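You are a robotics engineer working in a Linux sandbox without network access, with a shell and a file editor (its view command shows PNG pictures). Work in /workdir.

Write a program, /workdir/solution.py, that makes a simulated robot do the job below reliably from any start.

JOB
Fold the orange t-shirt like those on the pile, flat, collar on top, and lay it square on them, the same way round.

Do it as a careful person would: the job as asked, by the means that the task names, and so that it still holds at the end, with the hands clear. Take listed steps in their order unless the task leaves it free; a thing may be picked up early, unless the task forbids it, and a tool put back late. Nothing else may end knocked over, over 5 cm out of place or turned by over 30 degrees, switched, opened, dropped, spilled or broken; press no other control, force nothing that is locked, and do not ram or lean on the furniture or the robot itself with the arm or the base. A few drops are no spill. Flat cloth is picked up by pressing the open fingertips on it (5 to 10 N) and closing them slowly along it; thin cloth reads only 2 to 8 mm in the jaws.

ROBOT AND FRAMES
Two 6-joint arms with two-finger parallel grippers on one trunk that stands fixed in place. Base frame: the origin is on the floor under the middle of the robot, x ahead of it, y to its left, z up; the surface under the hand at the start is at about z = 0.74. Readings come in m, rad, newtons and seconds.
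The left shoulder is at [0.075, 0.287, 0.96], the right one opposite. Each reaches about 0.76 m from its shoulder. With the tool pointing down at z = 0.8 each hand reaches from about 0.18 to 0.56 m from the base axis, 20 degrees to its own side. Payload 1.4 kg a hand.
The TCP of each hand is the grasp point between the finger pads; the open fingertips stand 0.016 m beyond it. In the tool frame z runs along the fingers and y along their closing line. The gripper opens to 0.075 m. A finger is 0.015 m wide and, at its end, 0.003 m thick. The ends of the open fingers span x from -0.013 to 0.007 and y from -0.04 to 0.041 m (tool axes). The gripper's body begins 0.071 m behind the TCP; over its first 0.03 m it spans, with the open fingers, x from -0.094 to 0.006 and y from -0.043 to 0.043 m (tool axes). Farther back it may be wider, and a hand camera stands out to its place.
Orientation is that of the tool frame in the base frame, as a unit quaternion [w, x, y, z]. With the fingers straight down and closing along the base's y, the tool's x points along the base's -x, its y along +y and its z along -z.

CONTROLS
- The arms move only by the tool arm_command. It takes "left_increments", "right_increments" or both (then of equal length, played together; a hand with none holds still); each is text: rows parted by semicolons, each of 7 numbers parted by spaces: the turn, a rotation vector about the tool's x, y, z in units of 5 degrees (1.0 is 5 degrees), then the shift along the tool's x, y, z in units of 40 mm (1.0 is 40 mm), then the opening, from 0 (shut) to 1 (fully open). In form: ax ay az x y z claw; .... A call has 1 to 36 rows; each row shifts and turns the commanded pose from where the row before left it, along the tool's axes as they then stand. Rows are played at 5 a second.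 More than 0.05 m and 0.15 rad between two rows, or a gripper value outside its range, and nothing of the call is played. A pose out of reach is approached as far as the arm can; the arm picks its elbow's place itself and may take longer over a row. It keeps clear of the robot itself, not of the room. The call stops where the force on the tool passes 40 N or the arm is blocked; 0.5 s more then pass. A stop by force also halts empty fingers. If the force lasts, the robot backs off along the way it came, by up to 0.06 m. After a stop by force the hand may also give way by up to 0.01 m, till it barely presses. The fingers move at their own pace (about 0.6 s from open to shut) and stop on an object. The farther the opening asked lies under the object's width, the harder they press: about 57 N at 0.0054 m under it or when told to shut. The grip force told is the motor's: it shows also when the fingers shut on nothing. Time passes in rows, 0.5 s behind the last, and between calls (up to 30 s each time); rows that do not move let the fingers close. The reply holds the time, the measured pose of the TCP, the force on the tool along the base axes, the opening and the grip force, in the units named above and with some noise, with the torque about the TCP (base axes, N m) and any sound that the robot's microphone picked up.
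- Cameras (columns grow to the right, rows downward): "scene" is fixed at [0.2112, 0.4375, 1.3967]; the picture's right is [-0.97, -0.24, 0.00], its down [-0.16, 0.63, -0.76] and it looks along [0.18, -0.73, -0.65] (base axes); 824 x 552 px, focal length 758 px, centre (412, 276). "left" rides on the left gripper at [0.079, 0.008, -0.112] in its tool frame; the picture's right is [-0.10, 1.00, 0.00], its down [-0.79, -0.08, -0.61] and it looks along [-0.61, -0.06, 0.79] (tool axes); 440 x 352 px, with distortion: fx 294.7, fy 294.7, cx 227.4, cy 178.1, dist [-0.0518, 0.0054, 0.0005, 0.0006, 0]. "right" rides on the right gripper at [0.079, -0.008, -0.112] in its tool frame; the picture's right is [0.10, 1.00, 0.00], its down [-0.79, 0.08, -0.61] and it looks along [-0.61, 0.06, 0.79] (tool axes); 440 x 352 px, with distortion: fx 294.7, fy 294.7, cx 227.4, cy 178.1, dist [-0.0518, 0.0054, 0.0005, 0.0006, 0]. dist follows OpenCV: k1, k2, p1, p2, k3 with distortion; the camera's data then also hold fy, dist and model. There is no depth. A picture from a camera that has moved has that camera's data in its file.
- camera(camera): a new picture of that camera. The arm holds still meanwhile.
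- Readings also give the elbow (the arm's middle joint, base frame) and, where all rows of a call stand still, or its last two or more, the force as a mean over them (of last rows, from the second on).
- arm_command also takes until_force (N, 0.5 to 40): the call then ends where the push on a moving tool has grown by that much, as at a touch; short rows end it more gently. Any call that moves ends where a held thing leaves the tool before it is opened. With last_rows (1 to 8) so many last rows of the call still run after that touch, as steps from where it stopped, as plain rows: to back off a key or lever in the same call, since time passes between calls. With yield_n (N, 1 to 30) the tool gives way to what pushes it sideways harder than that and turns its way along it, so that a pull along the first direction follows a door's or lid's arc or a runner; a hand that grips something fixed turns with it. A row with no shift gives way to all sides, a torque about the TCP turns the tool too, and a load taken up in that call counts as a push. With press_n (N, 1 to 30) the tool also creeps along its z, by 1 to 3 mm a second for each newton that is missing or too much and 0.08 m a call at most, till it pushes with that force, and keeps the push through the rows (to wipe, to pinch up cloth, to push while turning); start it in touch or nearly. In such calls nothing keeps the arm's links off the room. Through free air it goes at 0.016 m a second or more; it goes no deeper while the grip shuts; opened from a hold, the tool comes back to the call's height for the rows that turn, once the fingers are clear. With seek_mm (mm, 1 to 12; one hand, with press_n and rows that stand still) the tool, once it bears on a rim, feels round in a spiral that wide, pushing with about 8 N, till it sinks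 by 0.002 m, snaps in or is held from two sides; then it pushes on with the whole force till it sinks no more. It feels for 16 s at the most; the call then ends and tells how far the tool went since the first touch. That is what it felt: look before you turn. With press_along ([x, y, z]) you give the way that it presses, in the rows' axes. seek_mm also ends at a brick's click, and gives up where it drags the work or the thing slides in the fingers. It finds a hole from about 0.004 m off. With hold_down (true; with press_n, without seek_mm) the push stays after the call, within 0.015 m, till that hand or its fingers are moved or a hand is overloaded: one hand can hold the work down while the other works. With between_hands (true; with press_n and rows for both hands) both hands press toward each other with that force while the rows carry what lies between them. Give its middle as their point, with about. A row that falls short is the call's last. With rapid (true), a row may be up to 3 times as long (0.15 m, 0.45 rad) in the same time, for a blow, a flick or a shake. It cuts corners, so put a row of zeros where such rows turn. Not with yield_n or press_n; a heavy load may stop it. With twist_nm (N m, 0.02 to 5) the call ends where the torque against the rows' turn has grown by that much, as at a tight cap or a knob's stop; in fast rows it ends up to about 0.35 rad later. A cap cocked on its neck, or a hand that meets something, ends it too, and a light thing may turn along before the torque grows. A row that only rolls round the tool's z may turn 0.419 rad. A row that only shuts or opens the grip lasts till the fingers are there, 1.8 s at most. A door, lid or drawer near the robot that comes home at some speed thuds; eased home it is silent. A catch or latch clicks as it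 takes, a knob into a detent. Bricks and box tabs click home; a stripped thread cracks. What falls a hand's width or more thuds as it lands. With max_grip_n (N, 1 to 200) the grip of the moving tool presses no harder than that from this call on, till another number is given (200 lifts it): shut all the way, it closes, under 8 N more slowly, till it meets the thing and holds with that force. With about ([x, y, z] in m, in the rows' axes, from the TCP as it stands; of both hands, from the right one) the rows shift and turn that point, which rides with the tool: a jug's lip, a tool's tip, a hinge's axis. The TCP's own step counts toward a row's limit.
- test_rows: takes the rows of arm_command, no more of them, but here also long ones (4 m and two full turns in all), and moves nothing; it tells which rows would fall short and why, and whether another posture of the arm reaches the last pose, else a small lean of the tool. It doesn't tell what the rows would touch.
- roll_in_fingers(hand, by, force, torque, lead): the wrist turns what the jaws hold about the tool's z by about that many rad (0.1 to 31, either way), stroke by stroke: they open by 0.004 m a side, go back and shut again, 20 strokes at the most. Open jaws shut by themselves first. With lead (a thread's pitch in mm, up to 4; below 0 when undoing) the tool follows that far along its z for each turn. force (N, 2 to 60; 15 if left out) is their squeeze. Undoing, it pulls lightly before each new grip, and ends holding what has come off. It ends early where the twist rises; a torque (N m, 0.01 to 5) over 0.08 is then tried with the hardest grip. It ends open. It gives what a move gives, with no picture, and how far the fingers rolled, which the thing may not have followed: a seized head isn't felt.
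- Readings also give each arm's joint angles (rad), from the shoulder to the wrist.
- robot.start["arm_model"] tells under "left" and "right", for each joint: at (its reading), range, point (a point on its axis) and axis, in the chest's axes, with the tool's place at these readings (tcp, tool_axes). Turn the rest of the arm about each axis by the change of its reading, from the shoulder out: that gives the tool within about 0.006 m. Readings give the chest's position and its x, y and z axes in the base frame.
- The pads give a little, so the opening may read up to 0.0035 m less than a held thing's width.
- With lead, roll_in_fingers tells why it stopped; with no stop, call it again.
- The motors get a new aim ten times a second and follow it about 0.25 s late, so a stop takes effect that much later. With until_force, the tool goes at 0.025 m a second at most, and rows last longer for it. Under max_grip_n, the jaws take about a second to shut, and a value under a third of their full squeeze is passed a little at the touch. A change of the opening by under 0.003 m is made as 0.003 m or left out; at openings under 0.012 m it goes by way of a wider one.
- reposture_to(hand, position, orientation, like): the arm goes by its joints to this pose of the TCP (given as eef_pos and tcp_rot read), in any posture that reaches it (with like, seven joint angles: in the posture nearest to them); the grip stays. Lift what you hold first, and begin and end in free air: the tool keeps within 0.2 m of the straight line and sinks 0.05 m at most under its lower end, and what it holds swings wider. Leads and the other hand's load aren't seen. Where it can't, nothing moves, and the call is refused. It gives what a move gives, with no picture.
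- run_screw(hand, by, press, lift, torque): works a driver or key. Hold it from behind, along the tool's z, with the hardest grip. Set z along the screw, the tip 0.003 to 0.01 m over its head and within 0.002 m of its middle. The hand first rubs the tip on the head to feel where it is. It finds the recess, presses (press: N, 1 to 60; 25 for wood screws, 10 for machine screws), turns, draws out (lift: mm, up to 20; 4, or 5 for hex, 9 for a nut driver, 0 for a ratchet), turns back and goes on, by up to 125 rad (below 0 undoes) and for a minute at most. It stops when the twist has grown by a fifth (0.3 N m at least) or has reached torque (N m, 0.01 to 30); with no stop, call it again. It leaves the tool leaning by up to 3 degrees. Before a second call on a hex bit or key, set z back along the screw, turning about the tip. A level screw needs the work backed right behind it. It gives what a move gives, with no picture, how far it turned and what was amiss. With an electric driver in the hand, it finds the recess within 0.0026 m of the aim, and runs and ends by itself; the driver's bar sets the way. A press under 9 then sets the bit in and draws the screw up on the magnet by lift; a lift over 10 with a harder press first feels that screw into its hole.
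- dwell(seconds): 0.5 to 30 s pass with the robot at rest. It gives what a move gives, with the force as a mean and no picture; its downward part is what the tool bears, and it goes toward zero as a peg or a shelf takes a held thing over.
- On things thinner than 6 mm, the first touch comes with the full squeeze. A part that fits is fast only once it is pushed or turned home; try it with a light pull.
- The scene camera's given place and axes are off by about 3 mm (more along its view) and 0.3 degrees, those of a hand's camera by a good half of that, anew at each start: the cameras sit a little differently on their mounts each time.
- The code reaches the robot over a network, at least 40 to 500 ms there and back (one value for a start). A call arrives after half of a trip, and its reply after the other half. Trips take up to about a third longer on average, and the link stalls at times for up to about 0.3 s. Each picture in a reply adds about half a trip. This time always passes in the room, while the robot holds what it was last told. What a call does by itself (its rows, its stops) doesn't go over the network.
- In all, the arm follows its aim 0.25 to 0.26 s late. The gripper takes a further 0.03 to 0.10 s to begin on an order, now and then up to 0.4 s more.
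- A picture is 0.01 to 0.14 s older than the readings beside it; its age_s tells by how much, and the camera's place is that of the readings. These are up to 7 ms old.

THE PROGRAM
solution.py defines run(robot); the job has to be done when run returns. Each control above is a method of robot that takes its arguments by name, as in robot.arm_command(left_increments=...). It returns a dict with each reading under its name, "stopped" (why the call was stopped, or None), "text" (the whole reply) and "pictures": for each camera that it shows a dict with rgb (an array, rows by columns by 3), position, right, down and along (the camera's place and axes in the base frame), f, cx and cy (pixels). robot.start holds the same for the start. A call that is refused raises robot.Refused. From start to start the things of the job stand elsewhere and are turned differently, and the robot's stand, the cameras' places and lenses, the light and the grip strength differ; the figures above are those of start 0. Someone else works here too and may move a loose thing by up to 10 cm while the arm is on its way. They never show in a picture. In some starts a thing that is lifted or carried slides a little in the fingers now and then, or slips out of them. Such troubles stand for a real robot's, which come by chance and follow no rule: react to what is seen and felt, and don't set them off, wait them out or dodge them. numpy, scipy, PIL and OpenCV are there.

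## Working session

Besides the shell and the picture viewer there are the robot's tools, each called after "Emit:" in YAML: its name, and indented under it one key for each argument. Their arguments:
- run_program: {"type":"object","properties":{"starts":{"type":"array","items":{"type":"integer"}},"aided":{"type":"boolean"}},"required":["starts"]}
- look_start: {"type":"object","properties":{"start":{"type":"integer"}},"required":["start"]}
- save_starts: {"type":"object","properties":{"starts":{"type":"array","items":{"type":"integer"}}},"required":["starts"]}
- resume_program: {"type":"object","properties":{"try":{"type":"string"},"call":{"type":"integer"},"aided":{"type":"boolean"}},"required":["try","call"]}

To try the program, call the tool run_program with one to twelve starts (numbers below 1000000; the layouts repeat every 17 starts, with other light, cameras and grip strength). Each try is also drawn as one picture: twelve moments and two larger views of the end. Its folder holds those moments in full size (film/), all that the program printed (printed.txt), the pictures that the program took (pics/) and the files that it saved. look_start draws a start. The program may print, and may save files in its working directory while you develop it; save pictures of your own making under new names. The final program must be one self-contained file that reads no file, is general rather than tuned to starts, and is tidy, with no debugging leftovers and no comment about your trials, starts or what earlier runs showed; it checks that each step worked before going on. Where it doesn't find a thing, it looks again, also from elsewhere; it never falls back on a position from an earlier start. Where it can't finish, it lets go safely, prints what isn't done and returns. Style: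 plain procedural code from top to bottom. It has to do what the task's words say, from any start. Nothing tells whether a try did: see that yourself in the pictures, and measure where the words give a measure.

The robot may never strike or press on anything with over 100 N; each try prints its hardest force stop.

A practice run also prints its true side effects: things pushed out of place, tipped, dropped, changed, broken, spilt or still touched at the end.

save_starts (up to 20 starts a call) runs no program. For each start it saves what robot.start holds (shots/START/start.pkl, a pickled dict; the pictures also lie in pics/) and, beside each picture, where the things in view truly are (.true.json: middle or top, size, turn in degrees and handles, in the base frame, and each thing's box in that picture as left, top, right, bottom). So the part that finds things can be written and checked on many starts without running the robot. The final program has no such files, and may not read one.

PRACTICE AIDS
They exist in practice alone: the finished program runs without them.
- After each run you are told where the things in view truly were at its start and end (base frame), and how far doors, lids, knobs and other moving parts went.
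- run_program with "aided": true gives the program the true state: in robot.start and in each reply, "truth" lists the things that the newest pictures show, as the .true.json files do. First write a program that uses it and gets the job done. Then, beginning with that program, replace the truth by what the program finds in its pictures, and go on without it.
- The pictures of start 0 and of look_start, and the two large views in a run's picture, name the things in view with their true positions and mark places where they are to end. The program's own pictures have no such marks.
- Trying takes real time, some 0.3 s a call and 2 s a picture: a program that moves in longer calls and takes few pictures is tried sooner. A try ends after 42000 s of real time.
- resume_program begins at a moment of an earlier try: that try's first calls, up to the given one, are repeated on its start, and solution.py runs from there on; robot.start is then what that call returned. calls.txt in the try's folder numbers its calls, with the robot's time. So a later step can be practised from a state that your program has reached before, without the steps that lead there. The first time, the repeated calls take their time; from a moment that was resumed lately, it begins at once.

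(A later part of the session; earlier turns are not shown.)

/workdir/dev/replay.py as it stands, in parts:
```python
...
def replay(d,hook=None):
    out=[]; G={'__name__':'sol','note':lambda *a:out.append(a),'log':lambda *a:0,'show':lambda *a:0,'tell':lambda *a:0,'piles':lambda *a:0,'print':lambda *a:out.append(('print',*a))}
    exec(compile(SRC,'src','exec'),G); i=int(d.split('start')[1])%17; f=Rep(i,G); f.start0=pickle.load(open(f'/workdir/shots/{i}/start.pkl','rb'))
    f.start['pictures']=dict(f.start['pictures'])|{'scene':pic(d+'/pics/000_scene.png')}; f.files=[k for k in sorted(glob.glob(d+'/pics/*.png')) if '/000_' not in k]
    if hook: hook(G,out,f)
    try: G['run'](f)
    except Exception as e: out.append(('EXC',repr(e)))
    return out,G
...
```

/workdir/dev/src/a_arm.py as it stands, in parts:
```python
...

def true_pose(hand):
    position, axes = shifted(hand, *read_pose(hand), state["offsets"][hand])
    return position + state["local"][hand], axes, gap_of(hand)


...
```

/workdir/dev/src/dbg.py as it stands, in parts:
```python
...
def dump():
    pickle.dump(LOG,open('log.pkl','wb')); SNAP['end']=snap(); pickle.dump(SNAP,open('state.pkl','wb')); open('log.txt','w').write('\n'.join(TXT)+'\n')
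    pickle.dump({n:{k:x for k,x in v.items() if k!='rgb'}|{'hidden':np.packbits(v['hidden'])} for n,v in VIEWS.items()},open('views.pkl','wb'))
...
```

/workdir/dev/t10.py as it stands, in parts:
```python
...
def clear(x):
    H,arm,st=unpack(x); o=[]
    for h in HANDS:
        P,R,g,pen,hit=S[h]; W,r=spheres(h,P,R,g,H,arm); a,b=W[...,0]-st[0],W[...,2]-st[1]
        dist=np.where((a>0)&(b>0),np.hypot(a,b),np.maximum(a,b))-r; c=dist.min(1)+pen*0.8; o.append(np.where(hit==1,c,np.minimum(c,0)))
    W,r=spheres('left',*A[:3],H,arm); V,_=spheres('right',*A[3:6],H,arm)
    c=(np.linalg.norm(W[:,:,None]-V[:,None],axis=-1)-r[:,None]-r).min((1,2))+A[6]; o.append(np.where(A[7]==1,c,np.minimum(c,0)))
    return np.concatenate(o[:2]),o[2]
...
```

```bash
cd /workdir; sed -n 801,1300p solution.py
```

```text
            fits = [fit_form([view], "folded", frame + [0, 0, k * np.pi / 2, 0], colour, raised) for k in range(4)]
            shares = [print_share(view, colour, fit["frame"], TABLE + 0.02 + raised) for fit in fits]
            found = fits[np.argmax(shares)]
            found["frame"][2] = wrapped(found["frame"][2])
            if found["match"] > 0.35 and max(shares) > 0.15:
                return found | {"seen at": target}
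    return None


def find_pile():
    targets = [state["pile"]["seen at"], *PILE_VIEWS] if "pile" in state else PILE_VIEWS
    pile = find_folded(blue, targets, 0.025, lambda place: PILE_TOP - TABLE - 0.02)
    if pile is None:
        raise Trouble("the pile is not found")
    state["pile"] = pile | {"dragged": 0.0}
    return state["pile"]


def find_folded_shirt(target):
    def raised_at(place):
        return (PILE_TOP - TABLE) * (np.linalg.norm(place - state["pile"]["frame"][:2]) < 0.12)

    shirt = find_folded(orange, [target, WORK_VIEWS[2], state["pile"]["seen at"]], 0.1, raised_at)
    if shirt is None:
        raise Trouble("the shirt is not found neatly folded")
    return shirt


def check_place(view, thing, least):
    """Make sure that a folded shirt still fills its place in the view, and nothing else of its colour shows."""
    votes = votes_for([view], thing["colour"], TABLE + 0.012 + thing["raised"])
    inside = (np.abs(within(GRID, thing["frame"])) < thing["outline"][2]).all(-1) & (votes != 0)
    if np.sum(inside & (votes > 0)) + 10 < least * (np.sum(inside | (votes > 0)) + 10):
        raise Trouble("a shirt is no longer where it was seen")


# ---------------------------------------------------------------- folding

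# Places (along, across) by which a side can be taken, the best first.
HEM_HOLDS = [(0.014, 0.158), (0.026, 0.158), (0.038, 0.158), (0.05, 0.158)]
SLEEVE_HOLDS = [(0.376, 0.251), (0.345, 0.233), (0.4, 0.222), (0.315, 0.214), (0.42, 0.188)]


def choose_hold(hand, holds, frame, side, lean):
    """The first of these places that the hand can reach, and the pinch for it."""
    for along, across in holds:
        wish = placed([along, side * across], frame), np.degrees(frame[2]) - 90 * side
        with suppress(Trouble):
            return (along, across), plan_pinches({hand: wish}, 0.045, lean)[hand]
    raise Trouble(f"the shirt is out of the {hand} hand's reach")


def fold_side(shirt, side, goal, half_width):
    """Take a side by hem corner and cuff, draw the shirt to the goal frame, and lay that side over.

    The second side makes up for what the first lacks in width. A cuff that reads thin is held nearer to its edge.
    """
    far, near = HANDS[::side]
    frame, yaw = shirt["frame"], np.degrees(goal[2])
    held, grasps, widths = {}, {}, dict.fromkeys(HANDS, half_width)
    if shirt["form"] == "half":
        widths[far] += np.clip(half_width - 0.004 - shirt["outline"][1:3, 1].mean(), -0.012, 0.012)
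    held[far], grasps[far] = choose_hold(far, SLEEVE_HOLDS, frame, side, 0.5)

    def arc(hand, share, at=goal, taut=0.0):
        along, across = held[hand]
        radius, angle = across - widths[hand] - 0.0025 + TAPER[side] * (0.45 - along), np.pi * share
        inward = radius * (1 - np.cos(angle) - taut)
        landing = 0.012 if hand == near else 0.014 + 0.006 * (side < 0)
        height = TABLE + 0.008 + (landing - 0.008) * share + (0.9 if hand == near else 0.8) * radius * np.sin(angle)
        axes = grasps[hand]["axes"] if hand == far else tool(yaw, 22, yaw + 90 * side)
        return np.r_[placed([along + TAPER[side] * inward, side * (across - inward)], at), height], axes, 0.0

    fixed = (20, 20, 20)
    waiting = np.r_[placed([0.33, 0], frame)[0], 0.4 * side, 0.86], tool(0, 25), 0.045
    corner = np.r_[placed([0.014, 0.18 * side], frame), TABLE + 0.04]
    past_stand = np.maximum(corner, [0.215, -1, 0]), tool(yaw, -28), 0.045
    ready = poses_for({near: (past_stand[0] + 0.04 * UP, *past_stand[1:])}) | poses_for({far: waiting})
    travel(ready)
    move(plan({near: [past_stand] * 2}))
    settle(near, shirt)
    held[near], grasps[near] = choose_hold(near, HEM_HOLDS[min(state["repeats"] // 2, 2):], frame, side, 3.5)
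    move({near: hover(grasps[near])})
    pinch({near: grasps[near]}, 0.006)
    aside = poses_for({near: arc(near, 0.08, frame), far: goal_over(grasps[far], 0.026)}, {far: fixed})[near]
    above = poses_for({far: goal_over(grasps[far], 0.07)})[far]
    move({near: [pinch_pose(grasps[near], TABLE + 0.01, 0.0), aside],
          far: [ready[far]] * 2 + [above] + hover(grasps[far])})
    check_hold([near])
    settle(far, shirt)
    pinch({far: grasps[far]}, back=0.005)
    if gap_of(far) < 0.00175:
        held[far] = np.add(held[far], [0, 0.006])
    if np.any(goal != frame):
        taut = {near: 0.08, far: 0.145}
        move(plan({hand: [arc(hand, 0.1, frame)] + [arc(hand, 0.2, frame + f * (goal - frame), f * taut[hand])
                                                    for f in np.linspace(0, 1, 6)] for hand in held}), 0.03)
        check_hold(HANDS)
        shares = np.linspace(0.3, 1, 7)
    else:
        shares = np.linspace(0, 1, 9)[1:]
    move(plan({hand: [arc(hand, share) for share in shares] for hand in held}), 0.035)
    for hand in held:
        make_up_lag(hand)
    move(plan({hand: brush_off(*arc(hand, 1)[:2], heading(yaw - 90 * side)) for hand in held}))


def work_frame(frame):
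    """Where the flat shirt is drawn to, as far as a pull on its left side can: straight ahead and near."""
    if frame[1] + 0.3 * frame[2] > -0.02:
        return frame
    nearest = placed(SHIRT[[0, -1]], frame)[:, 0].min()
    sideways = -frame[1]
    along = np.clip(max(0.225, nearest - 0.012) - frame[0], -0.6 * max(sideways, 0), 0.2 * max(sideways, 0))
    return np.array([frame[0] + along, 0, 0, frame[3]])


def fold_in_half(shirt):
    """Take the shoulders and roll the upper half low over the lower one, so that the sleeves stay inside.

    A hand that has missed its shoulder reaches farther in. The upper half is laid a little to the left, as drawing the
    shirt on to the pile will shift it back.
    """
    frame, yaw = shirt["frame"], np.degrees(shirt["frame"][2])
    depths = {hand: (0.032, 0.05, 0.058, 0.028)[state["misses"].count(hand) % 4] for hand in HANDS}
    held = {hand: shirt["outline"][corner] - [0.018, depths[hand] * SIDE[hand]] for hand, corner in zip(HANDS, (2, -3))}
    wishes = {hand: (placed(held[hand], frame), yaw + 180 + 45 * SIDE[hand]) for hand in HANDS}
    grasps = plan_pinches(wishes, 0.055, 2 * bool(state["misses"]), (2, 8, 0.5))
    start, end, aside = held["left"][0], 0.05, shirt["outline"][-1, 1] - shirt["outline"][-3, 1] + 0.008
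    way = [(start - 0.002, 0.02, 0), (start - 0.015, 0.05, 0.05), (start - 0.05, 0.075, 0.2), (start - 0.1, 0.085, 0.4),
           (start - 0.155, 0.085, 0.6), (start - 0.21, 0.085, 0.8), (start - 0.26, 0.085, 0.9),
           (end + 0.1, 0.075, 1), (end + 0.05, 0.06, 1), (end + 0.015, 0.04, 1), (end, 0.02, 1)]

    def goal(hand, along, height, turned):
        across = held[hand][1] + 0.004 * SIDE[hand] * min(1, 3 * turned) + aside * turned
        axes = tool(yaw - SIDE[hand] * (45 + 90 * turned), 40 - 25 * turned)
        return np.r_[placed([along, across], frame), TABLE + height], axes, 0.0

    travel(poses_for({hand: goal_over(grasps[hand], 0.07) for hand in HANDS}))
    move({hand: hover(grasps[hand], 0.032) for hand in HANDS})
    for hand in HANDS:
        settle(hand, shirt, 0.012)
    pinch(grasps, 0.009, 0.014)
    move({hand: [pinch_pose(grasps[hand], TABLE, 0.0)] for hand in HANDS})
    paths = plan({hand: [goal(hand, *point) for point in way]
                  + brush_off(*goal(hand, *way[-1])[:2], heading(yaw + 180 - 60 * SIDE[hand]))
                  for hand in HANDS}, smooth=4)
    move({hand: path[:len(way)] for hand, path in paths.items()}, 0.035)
    for hand in HANDS:
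        make_up_lag(hand)
    move({hand: path[len(way):] for hand, path in paths.items()})


# ---------------------------------------------------------------- moving the folded shirt

HEM_RANGE = 0.168, 0.225
UPRIGHT = {"left": (8, 4, 1)}


def slide(way, surface, lengthwise):
    """Press the left hand's open fingertips on the shirt, and lead them through (x, y, turn in rad) points.

    As far as the wrist allows, the fingertips stand side by side across the shirt, clear of its collar.
    """
    way = np.array(way)
    rolls = way[:, 2] - np.radians([bearing(point[:2] - shoulder("left")[:2]) for point in way])
    easiest, slack = -(rolls.max() + rolls.min()) / 2, max(0.0, 1.7 - np.ptp(rolls) / 2)
    yaws = np.degrees(way[:, 2] + easiest + np.clip(wrapped(2 * (lengthwise - easiest)) / 2, -slack, slack))

    def goal(k, height):
        return np.r_[way[k, :2], surface + height], tool(yaws[k]), OPEN

    travel(poses_for({"left": goal(0, 0.11)}))
    move(plan({"left": [goal(0, 0.06)] * 2}, UPRIGHT))
    make_up_lag("left")
    move(plan({"left": [goal(0, height) for height in (0.04, 0.02, 0.008, 0.002)]}, UPRIGHT))
    move(plan({"left": [goal(k, 0.002) for k in range(1, len(way))]}, UPRIGHT), 0.025)
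    move(plan({"left": [goal(-1, height) for height in (0.05, 0.11)]}, UPRIGHT))


def slide_strip(frame, farthest):
    """Slide the shirt lengthwise by its leading part, till both its hem and its shoulders are within reach."""
    far = np.clip(frame[0], HEM_RANGE[0] + 0.02, farthest - 0.011) - frame[0]
    start = placed([0.3 if far > 0 else 0.14, 0], frame)
    shift = (far + 0.008 * np.sign(far)) * heading(np.degrees(frame[2]))[:2]
    slide([np.r_[start + share * shift, 0] for share in (0, 0.5, 1)], TABLE - 0.002, frame[2])


def slide_folded(frame, goal, firmer):
    """Slide and turn the folded shirt on the table; a large turn is made where the table has room for it.

    The lower half lags in a turn, so the hand turns too far and comes back with the upper half.
    """
    angle = wrapped(goal[2] - frame[2])
    beyond = angle + np.clip(angle, -0.16, 0.16)
    points = [np.r_[frame[:2], 0], np.r_[goal[:2], beyond], np.r_[goal[:2], angle + 0.2 * (beyond - angle)]]
    if abs(angle) > np.pi / 4:
        points.insert(1, np.array([0.42, 0.02, beyond]))
    way = [points[0]]
        count = int(max(np.linalg.norm(b[:2] - a[:2]) / 0.025, abs(b[2] - a[2]) / 0.14)) + 1
        way += list(np.linspace(a, b, count + 1)[1:])
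    slide(way, TABLE - 0.003 - firmer, frame[2])


def even_up(pile, side, uppermost):
    """Nudge a side of the pile with leaning fingers, till its top shirt no longer hangs over there.

    On the right, cloth would catch on an overhang; on the left, there is one where the top shirt has been dragged.
    """
    yaw, start = np.degrees(pile["frame"][2]), 0.035 + pile["dragged"]
    axes, lowest, match = (tool(yaw + 90, 8), 0.018, 0.25) if side > 0 else (tool(yaw - 93, 20), 0.008, 0.45)

    def goal(beyond, height):
        return np.r_[placed([0, side * (pile["outline"][1, 1] + beyond)], pile["frame"]), TABLE + height], axes, OPEN

    goals = [goal(start, height) for height in (0.13, 0.06, lowest)] + [goal(0.035 - 0.1 * pile["dragged"], lowest)]
    high, over, low, close = plan({"left": goals}, UPRIGHT)["left"]
    travel({"left": high})
    move({"left": [over] * 2})
    check_place(take_view("left"), uppermost, match)
    make_up_lag("left")
    move({"left": [low] + [(close[0] + 0.025 * heading(yaw - 90 * side), *close[1:])] * 2}, 0.008)
    move({"left": [low, over, high]})
    pile["dragged"] = 0.0


def left_lying(shirt):
    """Whether a layer still shows on the table where the shirt's left edge has been picked up."""
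    spots = np.mgrid[0.02:0.07:0.005, -0.032:-0.015:0.002].reshape(2, -1).T + shirt["outline"][1]
    found, _ = colour_at(take_view("left"), orange, placed(spots, shirt["frame"]), CLOTH)
    return found.mean() > 0.5


def overhangs(pile):
    """How far the held shirt has dragged the pile's top shirt along, and how far it still hangs over the pile."""
    view, half, steps = take_view("left"), pile["outline"][1, 1], np.arange(-0.035, 0.055, 0.0005)

    def edge_beyond(side, votes):
        spots = np.stack(np.meshgrid(np.arange(0, 0.051, 0.01), side * (half + steps), indexing="ij"), -1)
        where, shown = pixels_of(view, np.dstack([placed(spots, pile["frame"]), np.full(spots.shape[:2], PILE_TOP)]))
        return np.median(steps[(votes[where] * shown).cumsum(1).argmax(1)])

    held = orange(view["rgb"])
    dragged = edge_beyond(1, np.where(blue(view["rgb"]), 1, held - 1)) + 0.005
    hanging = edge_beyond(-1, 2 * held - 1) - 0.011
    return max(dragged, 0), max(hanging, 0)


def draw_on_pile(shirt, pile):
    """Pinch the edge that faces the pile, draw the shirt steeply up on to the pile and lay it down about its far edge.

    Hanging free, the shirt would fall open. The pinch is deep enough to hold the far side's sleeve too. It lies toward
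    the collar, or the hem's corner would get tucked under; so the shirt trails the hand a little aslant. It is set
    right only once it lies nearly flat, when it no longer drags the shirt under it.
    """
    frame, place, half = shirt["frame"], pile["frame"], shirt["outline"][1, 1]
    yaw, repeats = np.degrees(place[2]), min(state["repeats"], 2)
    held = np.array([0.02, half - 0.064 + 0.004 * repeats])
    grasp = plan_pinches({"left": (placed(held, frame), np.degrees(frame[2]) - 90)}, OPEN, 4)["left"]
    start, radius = within(grasp["spot"], place), half + held[1] + 0.01
    line = held[0] - 0.015 - 0.025 * wrapped(frame[2] - place[2])

    def goal(across, height, lean=0):
        along = np.interp(across, [start[1] + 0.015, start[1] + 0.08, 0, 0.07], [start[0], line, line, held[0] - 0.001])
        return np.r_[placed([along, across], place), TABLE + height], tool(yaw, lean, yaw + 90), 0.0

    way = [(start[1] - 0.01, 0.045), (start[1] - 0.01, 0.08), (start[1] + 0.005, 0.115, 6),
           (-0.17, radius - 0.036, 12), (-0.097, radius - 0.023, 15), (-0.079, radius - 0.015, 15),
           (-0.061, radius + 0.01, 15), (-0.052, radius + 0.021, 15), (-0.037, radius + 0.021, 15),
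           (-0.02, radius + 0.014, 15)]
    firm = {"left": (4, 1, 1)}
    path = plan({"left": [goal(*point) for point in way]}, firm)["left"]
    travel(poses_for({"left": goal_over(grasp, 0.11)}))
    move({"left": hover(grasp, 0.05)})
    view = take_view("left")
    check_place(view, shirt, 0.68)
    check_place(view, pile, 0.45)
    pinch({"left": grasp}, 0.065 * np.sum((grasp["spot"] - shoulder("left")[:2]) ** 2) - 0.004)
    move({"left": [pinch_pose(grasp, TABLE + 0.015, 0.0)] + path[:2] + path[1:2]}, 0.02)
    if gap_of("left") < 0.0055 - 0.001 * repeats or left_lying(shirt):
        move({"left": [path[0]] + [pinch_pose(grasp, TABLE + 0.015, gap) for gap in (0.0, 0.05, 0.05)]}, 0.02)
        raise Trouble("the left hand has not got all layers of the shirt")
    move({"left": path[2:5]}, 0.012)
    move({"left": path[5:]}, 0.007)
    check_hold(["left"])

    def lay(slope, drawn, lean=0):
        out, height = radius * heading(slope)[:2]
        return goal(drawn - half + out, 0.045 + height, lean)

    move(plan({"left": [lay(54, -0.009, 14), lay(48, -0.008, 11), lay(40, -0.006, 6), lay(30, -0.001)]}, firm), 0.006)
    pile["dragged"], hanging = overhangs(pile)
    farther = min(0.002 + 0.6 * min(hanging, 0.03) + max(0.6 * pile["dragged"], pile["dragged"] - 0.007), 0.05)
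    down = [lay(18, 0.003 + 0.5 * farther), lay(8, 0.004 + farther), lay(2, 0.004 + farther)]
    move(plan({"left": down}, firm), 0.006)
    tip, axes, _ = down[-1]
    away = [(tip + 0.028 * heading(yaw + 90) + high * UP, axes, 0.06) for high in (0.004, 0.007, 0.03, 0.08)]
    move(plan({"left": away}, firm), 0.03)


def pat_flat(shirt):
    """Press down the puffed fold, and the hump that the pinch has left, with the open fingertips."""
    frame, (length, width) = shirt["frame"], shirt["outline"][2]
    spots = [(0.025 - length, across, OPEN) for across in (-0.04, 0, 0.04)]
    spots += [(along, width - 0.045, 0.03) for along in (-0.015, 0.02, 0.055)]

    def goal(along, across, gap, height):
        return np.r_[placed([along, across], frame), PILE_TOP + height], tool(np.degrees(frame[2])), gap

    heights = 0.075, 0.04, 0.016, 0.004, 0.004, 0.035, 0.075
    travel(poses_for({"left": goal(*spots[0], 0.13)}))
    move(plan({"left": [goal(*spots[0], 0.08)] * 2}, UPRIGHT))
    make_up_lag("left")
    for spot in spots:
        move(plan({"left": [goal(*spot, height) for height in heights]}, UPRIGHT))


# ---------------------------------------------------------------- the job

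def offset_from(frame, goal):
    """How far a frame lies off a goal: along it, across it, and in degrees."""
    return np.r_[within(frame, goal), np.degrees(wrapped(frame[2] - goal[2]))]


def attempt(step, *arguments):
    """Do a step; if it fails, let go, so that the next look tells what is left to do."""
    try:
        step(*arguments)
        state.update(repeats=0, misses=[])
    except Trouble as trouble:
        print(f"Trying again: {trouble}.")
        state["repeats"] += 1
        let_go()


def fold(shirt, half_width):
    """Fold in the left side, the right side and the upper half; a look after each step tells which is next."""
    for _ in range(10):
        frame, farthest = shirt["frame"], HEM_RANGE[1] - 0.02 * (state["repeats"] > 1)
        if shirt["form"] == "flat":
            attempt(fold_side, shirt, 1, work_frame(frame), half_width)
        elif shirt["form"] == "half":
            attempt(fold_side, shirt, -1, frame, half_width)
        elif not HEM_RANGE[0] < frame[0] < farthest:
            attempt(slide_strip, frame, farthest)
        else:
            attempt(fold_in_half, shirt)
        shirt = find_again(frame)
        if shirt["form"] == "folded":
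            return shirt
    raise Trouble("the folds keep failing")


def beside(pile, table):
    """The frame next to the pile from which the shirt is drawn on to it; table holds the x of its two edges."""
    frame = np.r_[placed([0, -0.28], pile["frame"]), pile["frame"][2:]]
    corners = placed(pile["outline"], frame)[:, 0]
    shift = max(0.0, table[0] - 0.025 - corners.min()) + min(0.0, table[1] - corners.max())
    return np.r_[placed([shift / np.cos(frame[2]), 0], frame), frame[2:]]


def lay_on_pile(shirt, table):
    """Slide the folded shirt beside the pile, the same way round, and draw it on to the pile."""
    slides = 0
    for _ in range(10):
        pile = find_pile()
        goal = beside(pile, table)
        off = np.abs(offset_from(shirt["frame"], goal))
        if (off > np.array([0.02, 0.018, 5]) + min(slides, 2) * np.array([0.01, 0.004, 7])).any():
            attempt(slide_folded, shirt["frame"], goal, 0.002 * min(slides, 2))
            shirt, slides = find_folded_shirt(goal[:2]), slides + 1
        else:
            attempt(draw_on_pile, shirt, pile)
            shirt = find_folded_shirt(goal[:2] if state["repeats"] else pile["seen at"])
        if shirt["raised"]:
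            return shirt
    raise Trouble("the shirt does not get on to the pile")


def check_square(shirt, pile):
    """Compare the shirt's edges, size and way round with those of the shirt under it."""
    along, across, degrees = offset_from(shirt["frame"], pile["frame"])
    across = max(abs(across), abs(across - pile["dragged"]))
    larger = shirt["outline"][2] - pile["outline"][2]
    worst = np.max([np.abs([along, across]) + np.abs(larger), 2 * np.abs(larger)])
    if worst > 0.025 or abs(degrees) > 12:
        raise Trouble(f"it is off by up to {100 * worst:.1f} cm and {abs(degrees):.0f} degrees")


def run(robot):
    begin(robot)
    undone = "the t-shirt is neither folded nor on the pile"
    try:
        shirt = find_shirt()
        reach = placed(SHIRT, shirt["frame"])[:, 0]
        table = reach.min() - 0.035, reach.max() + 0.07
        half_width = np.clip(find_pile()["outline"][1, 1] - 0.003, 0.096, 0.104)
        park()
        shirt = fold(shirt, half_width)
        undone = "the folded t-shirt does not lie square on the pile"
        pile = find_pile()
        attempt(even_up, pile, -1, pile)
        shirt = lay_on_pile(shirt, table)
        if state["pile"]["dragged"] > 0.018:
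            attempt(even_up, state["pile"], 1, shirt)
            shirt = find_folded_shirt(state["pile"]["seen at"])
        pat_flat(shirt)
        check_square(find_folded_shirt(state["pile"]["seen at"]), state["pile"])
        print("The t-shirt lies folded on the pile.")
    except (Trouble, robot.Refused) as trouble:
        print(f"Not done: {undone} ({trouble}).")
        with suppress(Trouble, robot.Refused):
            let_go()
```

```bash
cd /workdir/dev; cp old/final_150.py old/final_151.py; cat t68.py | head -50; timeout 550 python3 t68.py '151*' 2>&1 | tail -14
```

```text
from replay import *
def one(d):
    out,G=replay(d); return d[-12:],[o[2:] for o in out if o[:2]==('off','slide')],[(o[2]*[1000,1000,1]).round() for o in out if o[:2]==('off','pile')]
if __name__=='__main__':
    from multiprocessing import Pool
    with Pool(2) as P:
        for r in P.imap(one,[k for a in sys.argv[1:] for k in sorted(glob.glob('/workdir/runs/'+a))]): print(r[0],*[' '.join(map(str,k)) for k in r[1]],*r[2])
151_start237 -0.003 hang 0.005 [-1.  0.  4.]
151_start238 0.002 hang 0.007 [10.  6.  2.]
151_start239 0.001 hang 0.011 [-1.  1. -1.]
151_start240 0.015 hang 0.004 [ 2. 11.  4.]
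151_start241 0.001 hang 0.011 [-7.  7. -7.]
151_start249 -0.003 hang 0.008 [ 1. 12. -0.]
151_start251 -0.002 hang -0.006 [-3. 12. -0.]
151_start254 0.028 hang -0.005
151_start255 0.005 hang 0.002 [-0.  3.  0.]
151_start256 -0.004 hang -0.003 [ 2. 11. -2.]
151_start257 0.02 hang 0.002
151_start258 0.049 hang -0.012
```

```bash
cd /workdir/dev; python3 - <<'E'
import glob,json,cv2,numpy as np
rows=[]
for s in (258,254,257):
    d='/workdir/runs/151_start%d'%s
    fs=sorted(glob.glob(d+'/pics/*left.png'))
    fs=fs[-10:]
    ims=[]
    for f in fs:
        im=cv2.resize(cv2.imread(f),(352,282)); cv2.putText(im,'%d %s'%(s,f.split('/')[-1][:3]),(4,16),0,0.5,(0,255,255),1); ims.append(im)
    rows+= [np.hstack(ims[:5]),np.hstack(ims[5:])]
cv2.imwrite('/tmp/g.png',np.vstack(rows[:4]))
E
```

```text
(no output)
```

View /tmp/g.png

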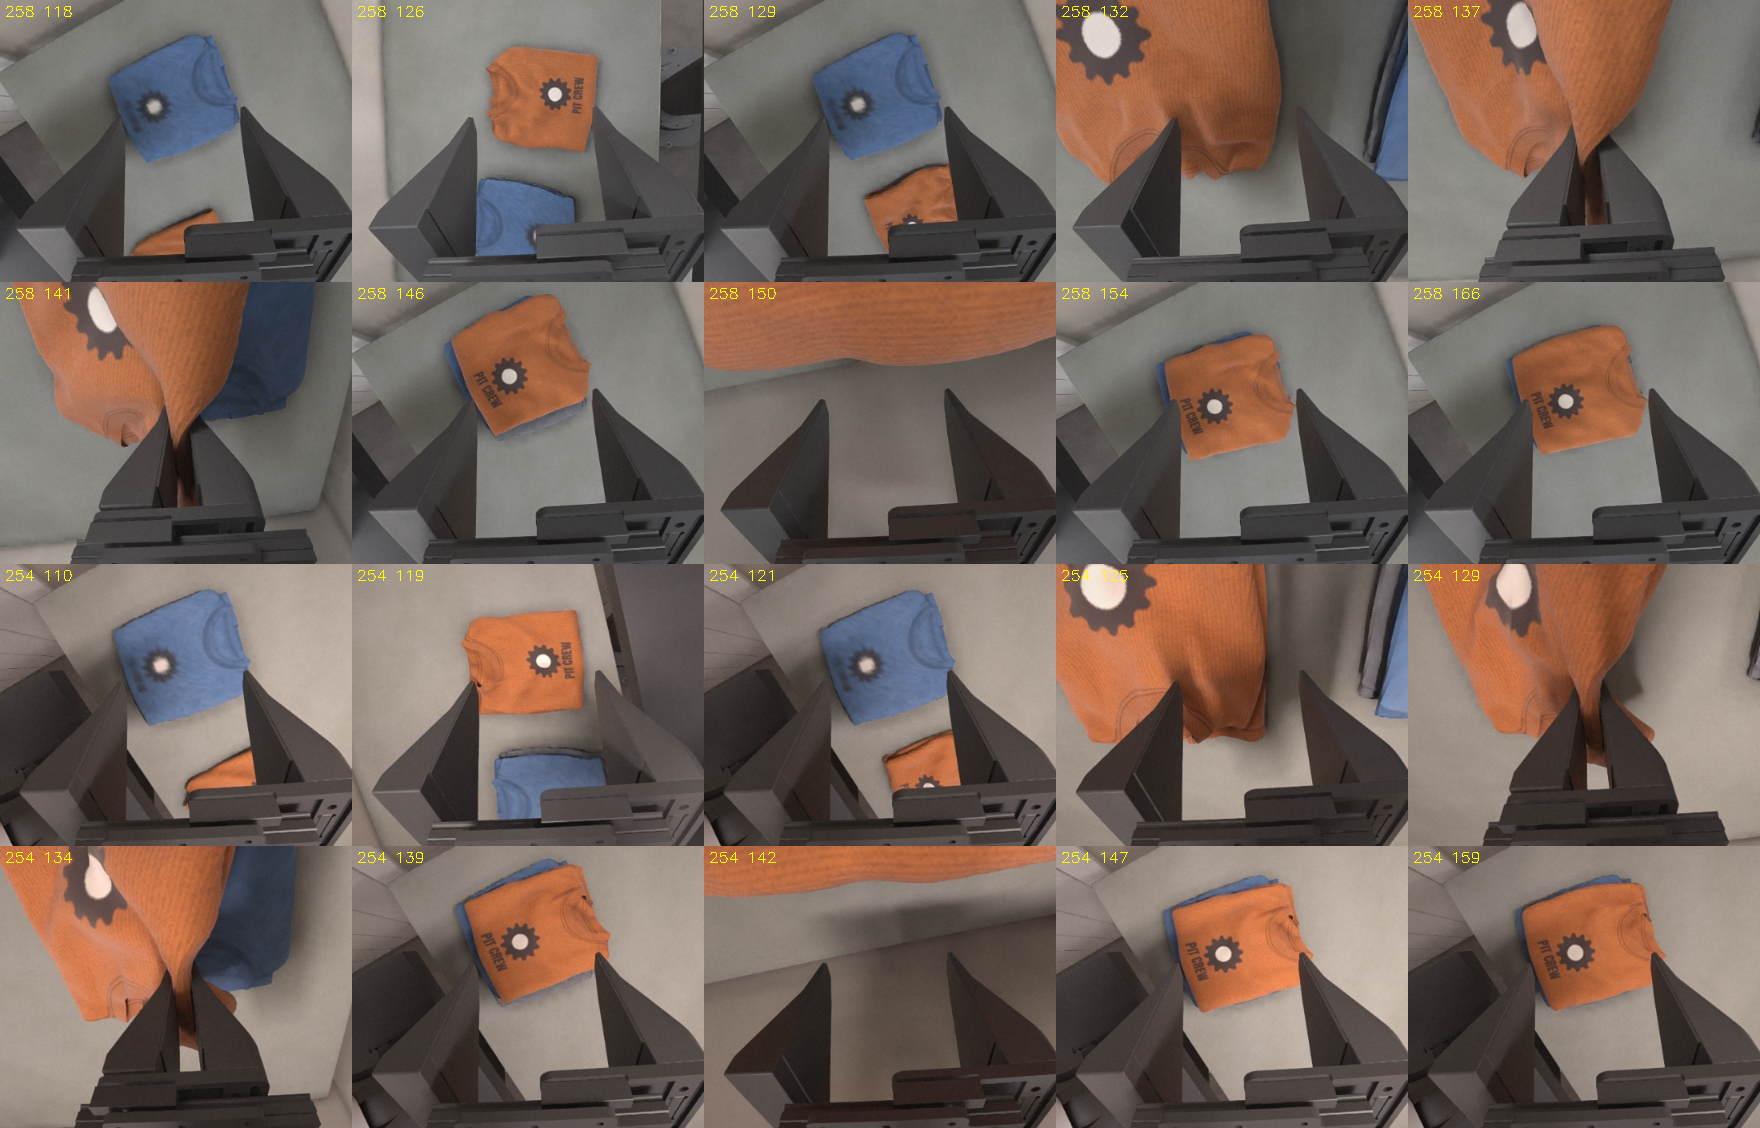

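```bash
cd /workdir/dev; cat replay.py; sed -n 130,142p /workdir/runs/151_start258/calls.txt | cut -c1-260; ls /workdir/runs/151_start258/pics | tail -45 | tr '\n' ' '; ls -t *.py | head -20
```

```text
# replay.py runs... : feed the saved pictures of final-build runs to the dev build, to see what it measured
import sys,glob,json,os,pickle,numpy as np,cv2
from fake import Fake,RR,Rot
SRC=''.join(open(f'/workdir/dev/src/{f}.py').read() for f in ('a_arm','b_see','c_cloth','d_job'))
def pic(f):
    p=json.load(open(f[:-3]+'json')); p['rgb']=cv2.imread(f)[...,::-1].copy(); return p
def ax(p):
    u,_,v=np.linalg.svd(np.array([p['right'],p['down'],p['along']]).T); return u@v
class Rep(Fake):
    def camera(s,camera):
        f=s.files.pop(0); assert camera in f,(camera,f); p=pic(f); s.last=f
        if camera!='scene':
            q0=s.start0['pictures'][camera]; P0,R0=np.array(s.start0[camera+'_eef_pos']),RR(s.start0[camera+'_tcp_rot']); Q=ax(p)@ax(q0).T
            R=Q@R0; P=np.array(p['position'])+Q@(P0-np.array(q0['position'])); q=Rot.from_matrix(R).as_quat()
            s.G['state']['reply']=dict(s.G['state']['reply'])|{camera+'_eef_pos':list(P),camera+'_tcp_rot':[q[3],*q[:3]]}
        return {'pictures':{camera:p}}
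def replay(d,hook=None):
    out=[]; G={'__name__':'sol','note':lambda *a:out.append(a),'log':lambda *a:0,'show':lambda *a:0,'tell':lambda *a:0,'piles':lambda *a:0,'print':lambda *a:out.append(('print',*a))}
    exec(compile(SRC,'src','exec'),G); i=int(d.split('start')[1])%17; f=Rep(i,G); f.start0=pickle.load(open(f'/workdir/shots/{i}/start.pkl','rb'))
    f.start['pictures']=dict(f.start['pictures'])|{'scene':pic(d+'/pics/000_scene.png')}; f.files=[k for k in sorted(glob.glob(d+'/pics/*.png')) if '/000_' not in k]
    if hook: hook(G,out,f)
    try: G['run'](f)
    except Exception as e: out.append(('EXC',repr(e)))
    return out,G
def hook(G,out,f):
    def slide_of(pile):
        view, beyond = G['take_view']("left"), np.arange(-0.03, 0.06, 0.0005)
        spots = np.stack(np.meshgrid(np.arange(0, 0.051, 0.01), pile["outline"][1, 1] - 0.005 + beyond, indexing="ij"), -1)
        where, shown = G['pixels_of'](view, np.dstack([G['placed'](spots, pile["frame"]), np.full(spots.shape[:2], 0.781)]))
        votes = np.where(G['blue'](view["rgb"]), 1, G['orange'](view["rgb"]) - 1)[where] * shown
        m=np.median(beyond[votes.cumsum(1).argmax(1)]); out.append(('raw',round(m*1000))); return max(0,m)
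    G['slide_of']=slide_of
    g=G['draw_on_pile']
    def draw(shirt,pile):
        out.append(('draw',(G['offset_from'](shirt['frame'],pile['frame'])*[1000,1000,1]).round().tolist(),(shirt['outline'][2]*2000).round().tolist(),round(shirt['outline'][1,1]*2000))); f.shirt=shirt; g(shirt,pile)
    G['draw_on_pile']=draw
    c=G['check_place']
    def check(view,thing,colour,height,least):
        c(view,thing,colour,height,least)
        e=G['edges_of'](view,colour(view['rgb']),2); pts=G['within'](G['on_plane'](e[0],G['camera_pose'](view),height)[0],thing['frame'])*1000
        s=1 if colour is G['orange'] else -1; k=(np.abs(pts[:,0]-20)<30)&(pts[:,1]*s>60)
        out.append(('edge',colour.__name__[0],round(np.median(pts[k,1])-s*thing['outline'][1,1]*1000) if k.any() else None))
    G['check_place']=check
def one(d):
    out,G=replay(d,hook); return d[-12:],[(o[0],*[np.round(np.array(k)*[1000,1000,1]).tolist() for k in o[2:3]]) if o[:2]==('off','pile') else o for o in out if o[0] in('raw','draw','edge','EXC') or o[:2]==('off','pile')]
if __name__=='__main__':
    from multiprocessing import Pool
    with Pool(2) as P:
        for n,o in P.imap(one,[k for a in sys.argv[1:] for k in sorted(glob.glob('/workdir/runs/'+a))]): print(n,*[' '.join(map(str,k)) for k in o],sep=' | ')
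130 294.2 s arm_command
131 296.4 s arm_command
132 298.7 s arm_command
133 302.1 s arm_command
134 302.3 s camera
047_right.png 052_left.json 052_left.png 058_right.json 058_right.png 069_left.json 069_left.png 073_right.json 073_right.png 083_left.json 083_left.png 087_right.json 087_right.png 092_left.json 092_left.png 093_right.json 093_right.png 103_left.json 103_left.png 106_right.json 106_right.png 110_left.json 110_left.png 113_left.json 113_left.png 118_left.json 118_left.png 126_left.json 126_left.png 129_left.json 129_left.png 132_left.json 132_left.png 137_left.json 137_left.png 141_left.json 141_left.png 146_left.json 146_left.png 150_left.json 150_left.png 154_left.json 154_left.png 166_left.json 166_left.png mkf.py
t94.py
t93.py
t92.py
t91.py
t90.py
t89.py
t88.py
t87.py
t86.py
t85.py
t84.py
t83.py
replay.py
t82.py
t79.py
t81.py
t80.py
t76.py
fake.py
```

```bash
cd /workdir/dev; cat > t95.py <<'E'
from replay import *
def hook(G,out,f):
    g=G['draw_on_pile']; o=G['overhangs']; l=G['left_lying']
    rec={}
    def draw(shirt,pile):
        rec.clear(); rec.update(off=(G['offset_from'](shirt['frame'],pile['frame'])*[1000,1000,1]).round().tolist(),size=(shirt['outline'][2]*2000).round().tolist(),pile=(pile['frame'][:3]*[1000,1000,57.3]).round().tolist(),pw=round(pile['outline'][1,1]*2000)); g(shirt,pile)
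    def lag(pile=None):
        t=G['tip_of'](G['true_pose']('left')[:2]+(0,)); a=G['tip_of'](G['aim_of']('left')[:2]+(0,)); fr=G['state']['pile']['frame']
        return (np.r_[G['within'](t,fr)-G['within'](a,fr),t[2]-a[2]]*1000).round().tolist()
    def ll(shirt):
        r=l(shirt); rec['lag1']=lag(); return r
    def ov(pile):
        r=o(pile); rec['lag2']=lag(); rec['drag']=round(r[0]*1000); out.append(('rec',dict(rec))); return r
    G['draw_on_pile']=draw; G['overhangs']=ov; G['left_lying']=ll
def one(d):
    out,G=replay(d,hook); return d[-12:],[o[1] for o in out if o[0]=='rec']
if __name__=='__main__':
    from multiprocessing import Pool
    R=[]
    with Pool(2) as P:
        for n,r in P.imap(one,[k for a in sys.argv[1:] for k in sorted(glob.glob('/workdir/runs/'+a))]):
            if r: R.append((r[-1]['drag'],n,r[-1]))
    for d,n,r in sorted(R,key=lambda k:k[0]): print(n,d,*[k+' '+' '.join('%d'%x for x in np.ravel(v)) for k,v in r.items() if k!='drag'],sep=' | ')
E
timeout 570 python3 t95.py '150*' '151*'
```

```text
150_start229 | 0 | off 12 -285 7 | size 230 195 | pile 295 465 12 | pw 205 | lag1 -1 -2 -8 | lag2 -4 0 -4
150_start230 | 0 | off 5 -268 -2 | size 232 199 | pile 497 448 23 | pw 207 | lag1 0 2 -5 | lag2 -2 1 2
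150_start233 | 0 | off -24 -282 -6 | size 231 206 | pile 444 480 -2 | pw 203 | lag1 -2 -2 -6 | lag2 -2 1 -1
151_start237 | 0 | off 14 -284 -1 | size 227 197 | pile 355 352 -9 | pw 205 | lag1 -3 -1 -4 | lag2 -4 0 -1
151_start249 | 0 | off -18 -279 1 | size 226 203 | pile 388 420 24 | pw 204 | lag1 -1 -2 -6 | lag2 -2 1 -1
151_start251 | 0 | off 47 -298 -3 | size 228 201 | pile 435 374 -27 | pw 204 | lag1 2 -4 -1 | lag2 2 1 1
151_start256 | 0 | off -6 -293 -1 | size 229 198 | pile 417 415 -5 | pw 205 | lag1 1 -2 -6 | lag2 2 2 -3
150_start231 | 1 | off 20 -282 7 | size 228 201 | pile 543 391 -22 | pw 200 | lag1 3 1 -3 | lag2 -2 0 0
150_start235 | 1 | off -14 -290 -1 | size 226 200 | pile 470 354 -9 | pw 203 | lag1 -1 -2 0 | lag2 0 1 3
151_start239 | 1 | off -4 -293 -1 | size 228 203 | pile 417 404 -5 | pw 203 | lag1 0 -4 -8 | lag2 1 -1 -4
151_start241 | 1 | off -3 -281 1 | size 225 198 | pile 503 359 -7 | pw 203 | lag1 1 -2 -7 | lag2 1 0 -1
151_start238 | 2 | off 13 -284 1 | size 228 197 | pile 386 361 -6 | pw 202 | lag1 9 0 -10 | lag2 6 2 -6
150_start228 | 4 | off 6 -274 -3 | size 235 201 | pile 432 451 1 | pw 204 | lag1 -1 -2 -4 | lag2 0 2 1
150_start234 | 4 | off 62 -292 2 | size 225 193 | pile 429 363 -26 | pw 201 | lag1 0 -3 -5 | lag2 0 1 0
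151_start255 | 5 | off 11 -285 1 | size 230 194 | pile 389 372 -5 | pw 204 | lag1 0 -1 -5 | lag2 -2 1 1
150_start236 | 7 | off -12 -278 -6 | size 230 195 | pile 500 480 16 | pw 206 | lag1 -2 -1 -6 | lag2 -3 1 0
150_start232 | 10 | off -23 -272 -2 | size 227 200 | pile 391 414 24 | pw 202 | lag1 -3 -2 -6 | lag2 -3 2 -1
150_start226 | 12 | off -3 -276 1 | size 230 193 | pile 370 385 -1 | pw 204 | lag1 1 -2 -7 | lag2 -2 -2 -3
150_start227 | 12 | off -13 -289 -3 | size 222 196 | pile 522 388 -24 | pw 204 | lag1 1 0 -6 | lag2 1 3 -2
151_start240 | 15 | off 3 -278 -1 | size 227 200 | pile 385 422 27 | pw 205 | lag1 0 -3 -6 | lag2 -2 1 0
150_start225 | 17 | off -12 -289 0 | size 226 202 | pile 450 537 0 | pw 204 | lag1 -3 -2 -7 | lag2 -3 2 -2
151_start257 | 20 | off 7 -275 -2 | size 232 195 | pile 374 428 27 | pw 203 | lag1 -1 -3 -6 | lag2 -2 -1 -2
151_start254 | 28 | off 24 -285 -1 | size 228 195 | pile 355 348 -9 | pw 205 | lag1 -1 1 0 | lag2 -6 1 3
151_start258 | 49 | off -2 -292 -1 | size 224 204 | pile 499 349 -7 | pw 203 | lag1 2 -3 -4 | lag2 1 2 2
```

```bash
cd /workdir/dev; cat > t96.py <<'E'
from replay import *
def hook(G,out,f):
    o=G['overhangs']; fp=G['find_pile']; cp=G['check_place']
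    P=[]; F=[]
    def find():
        p=fp(); P.append((p['frame'].copy(),p['outline'][1,1])); return p
    def chk(view,thing,least):
        F.append(f.last); return cp(view,thing,least)
    def ov(pile):
        r=o(pile); out.append(('rec',round(r[0]*1000),(G['offset_from'](P[-1][0],P[1][0])*[1000,1000,1]).round(1).tolist(),F[-1],f.last)); return r
    G['find_pile']=find; G['overhangs']=ov; G['check_place']=chk
def one(d):
    out,G=replay(d,hook); return d[-12:],[o[1:] for o in out if o[0]=='rec']
if __name__=='__main__':
    from multiprocessing import Pool
    R=[]
    with Pool(2) as P:
        for n,r in P.imap(one,[k for a in sys.argv[1:] for k in sorted(glob.glob('/workdir/runs/'+a))]):
            if r: R.append((*r[-1],n))
    R.sort(key=lambda k:k[0]); pickle.dump(R,open('/tmp/t96.pkl','wb'))
    ims=[]
    for d,off,f,g,n in R:
        print(n,d,off)
        im=cv2.imread(f)[:260,200:]; im=np.clip(im*1.4,0,255).astype('u1'); cv2.putText(im,'%s %d'%(n[-3:],d),(4,16),0,0.6,(0,255,255),2); ims.append(im)
    ims+=[ims[0]*0]*(-len(ims)%8)
    cv2.imwrite('/tmp/g.png',np.vstack([np.hstack(ims[i:i+8]) for i in range(0,len(ims),8)]))
E
timeout 570 python3 t96.py '150*' '151*'
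```

```text
150_start229 0 [3.8, 10.5, -0.5]
150_start230 0 [-0.0, 8.9, -0.3]
150_start233 0 [0.5, 9.5, -0.4]
151_start237 0 [2.0, 12.5, 0.4]
151_start249 0 [-0.5, 13.7, 0.2]
151_start251 0 [4.2, 8.4, 1.3]
151_start256 0 [0.4, 12.1, -1.3]
150_start231 1 [6.0, 7.1, -1.1]
150_start235 1 [0.1, 7.6, -0.6]
151_start239 1 [0.6, 7.6, 0.6]
151_start241 1 [2.0, 8.1, -0.4]
151_start238 2 [3.0, 9.5, -1.2]
150_start228 4 [3.1, 13.8, 0.8]
150_start234 4 [2.0, 5.7, 1.2]
151_start255 5 [1.4, 15.1, -0.6]
150_start236 7 [0.4, 13.8, -3.2]
150_start232 10 [0.1, 11.0, 1.2]
150_start226 12 [3.4, 7.8, 0.2]
150_start227 12 [1.7, 8.3, 1.7]
151_start240 15 [1.2, 7.6, -0.7]
150_start225 17 [1.0, 8.0, -1.4]
151_start257 20 [1.3, 13.1, -1.1]
151_start254 28 [0.6, 11.5, -0.3]
151_start258 49 [-1.4, 6.8, -1.4]
```

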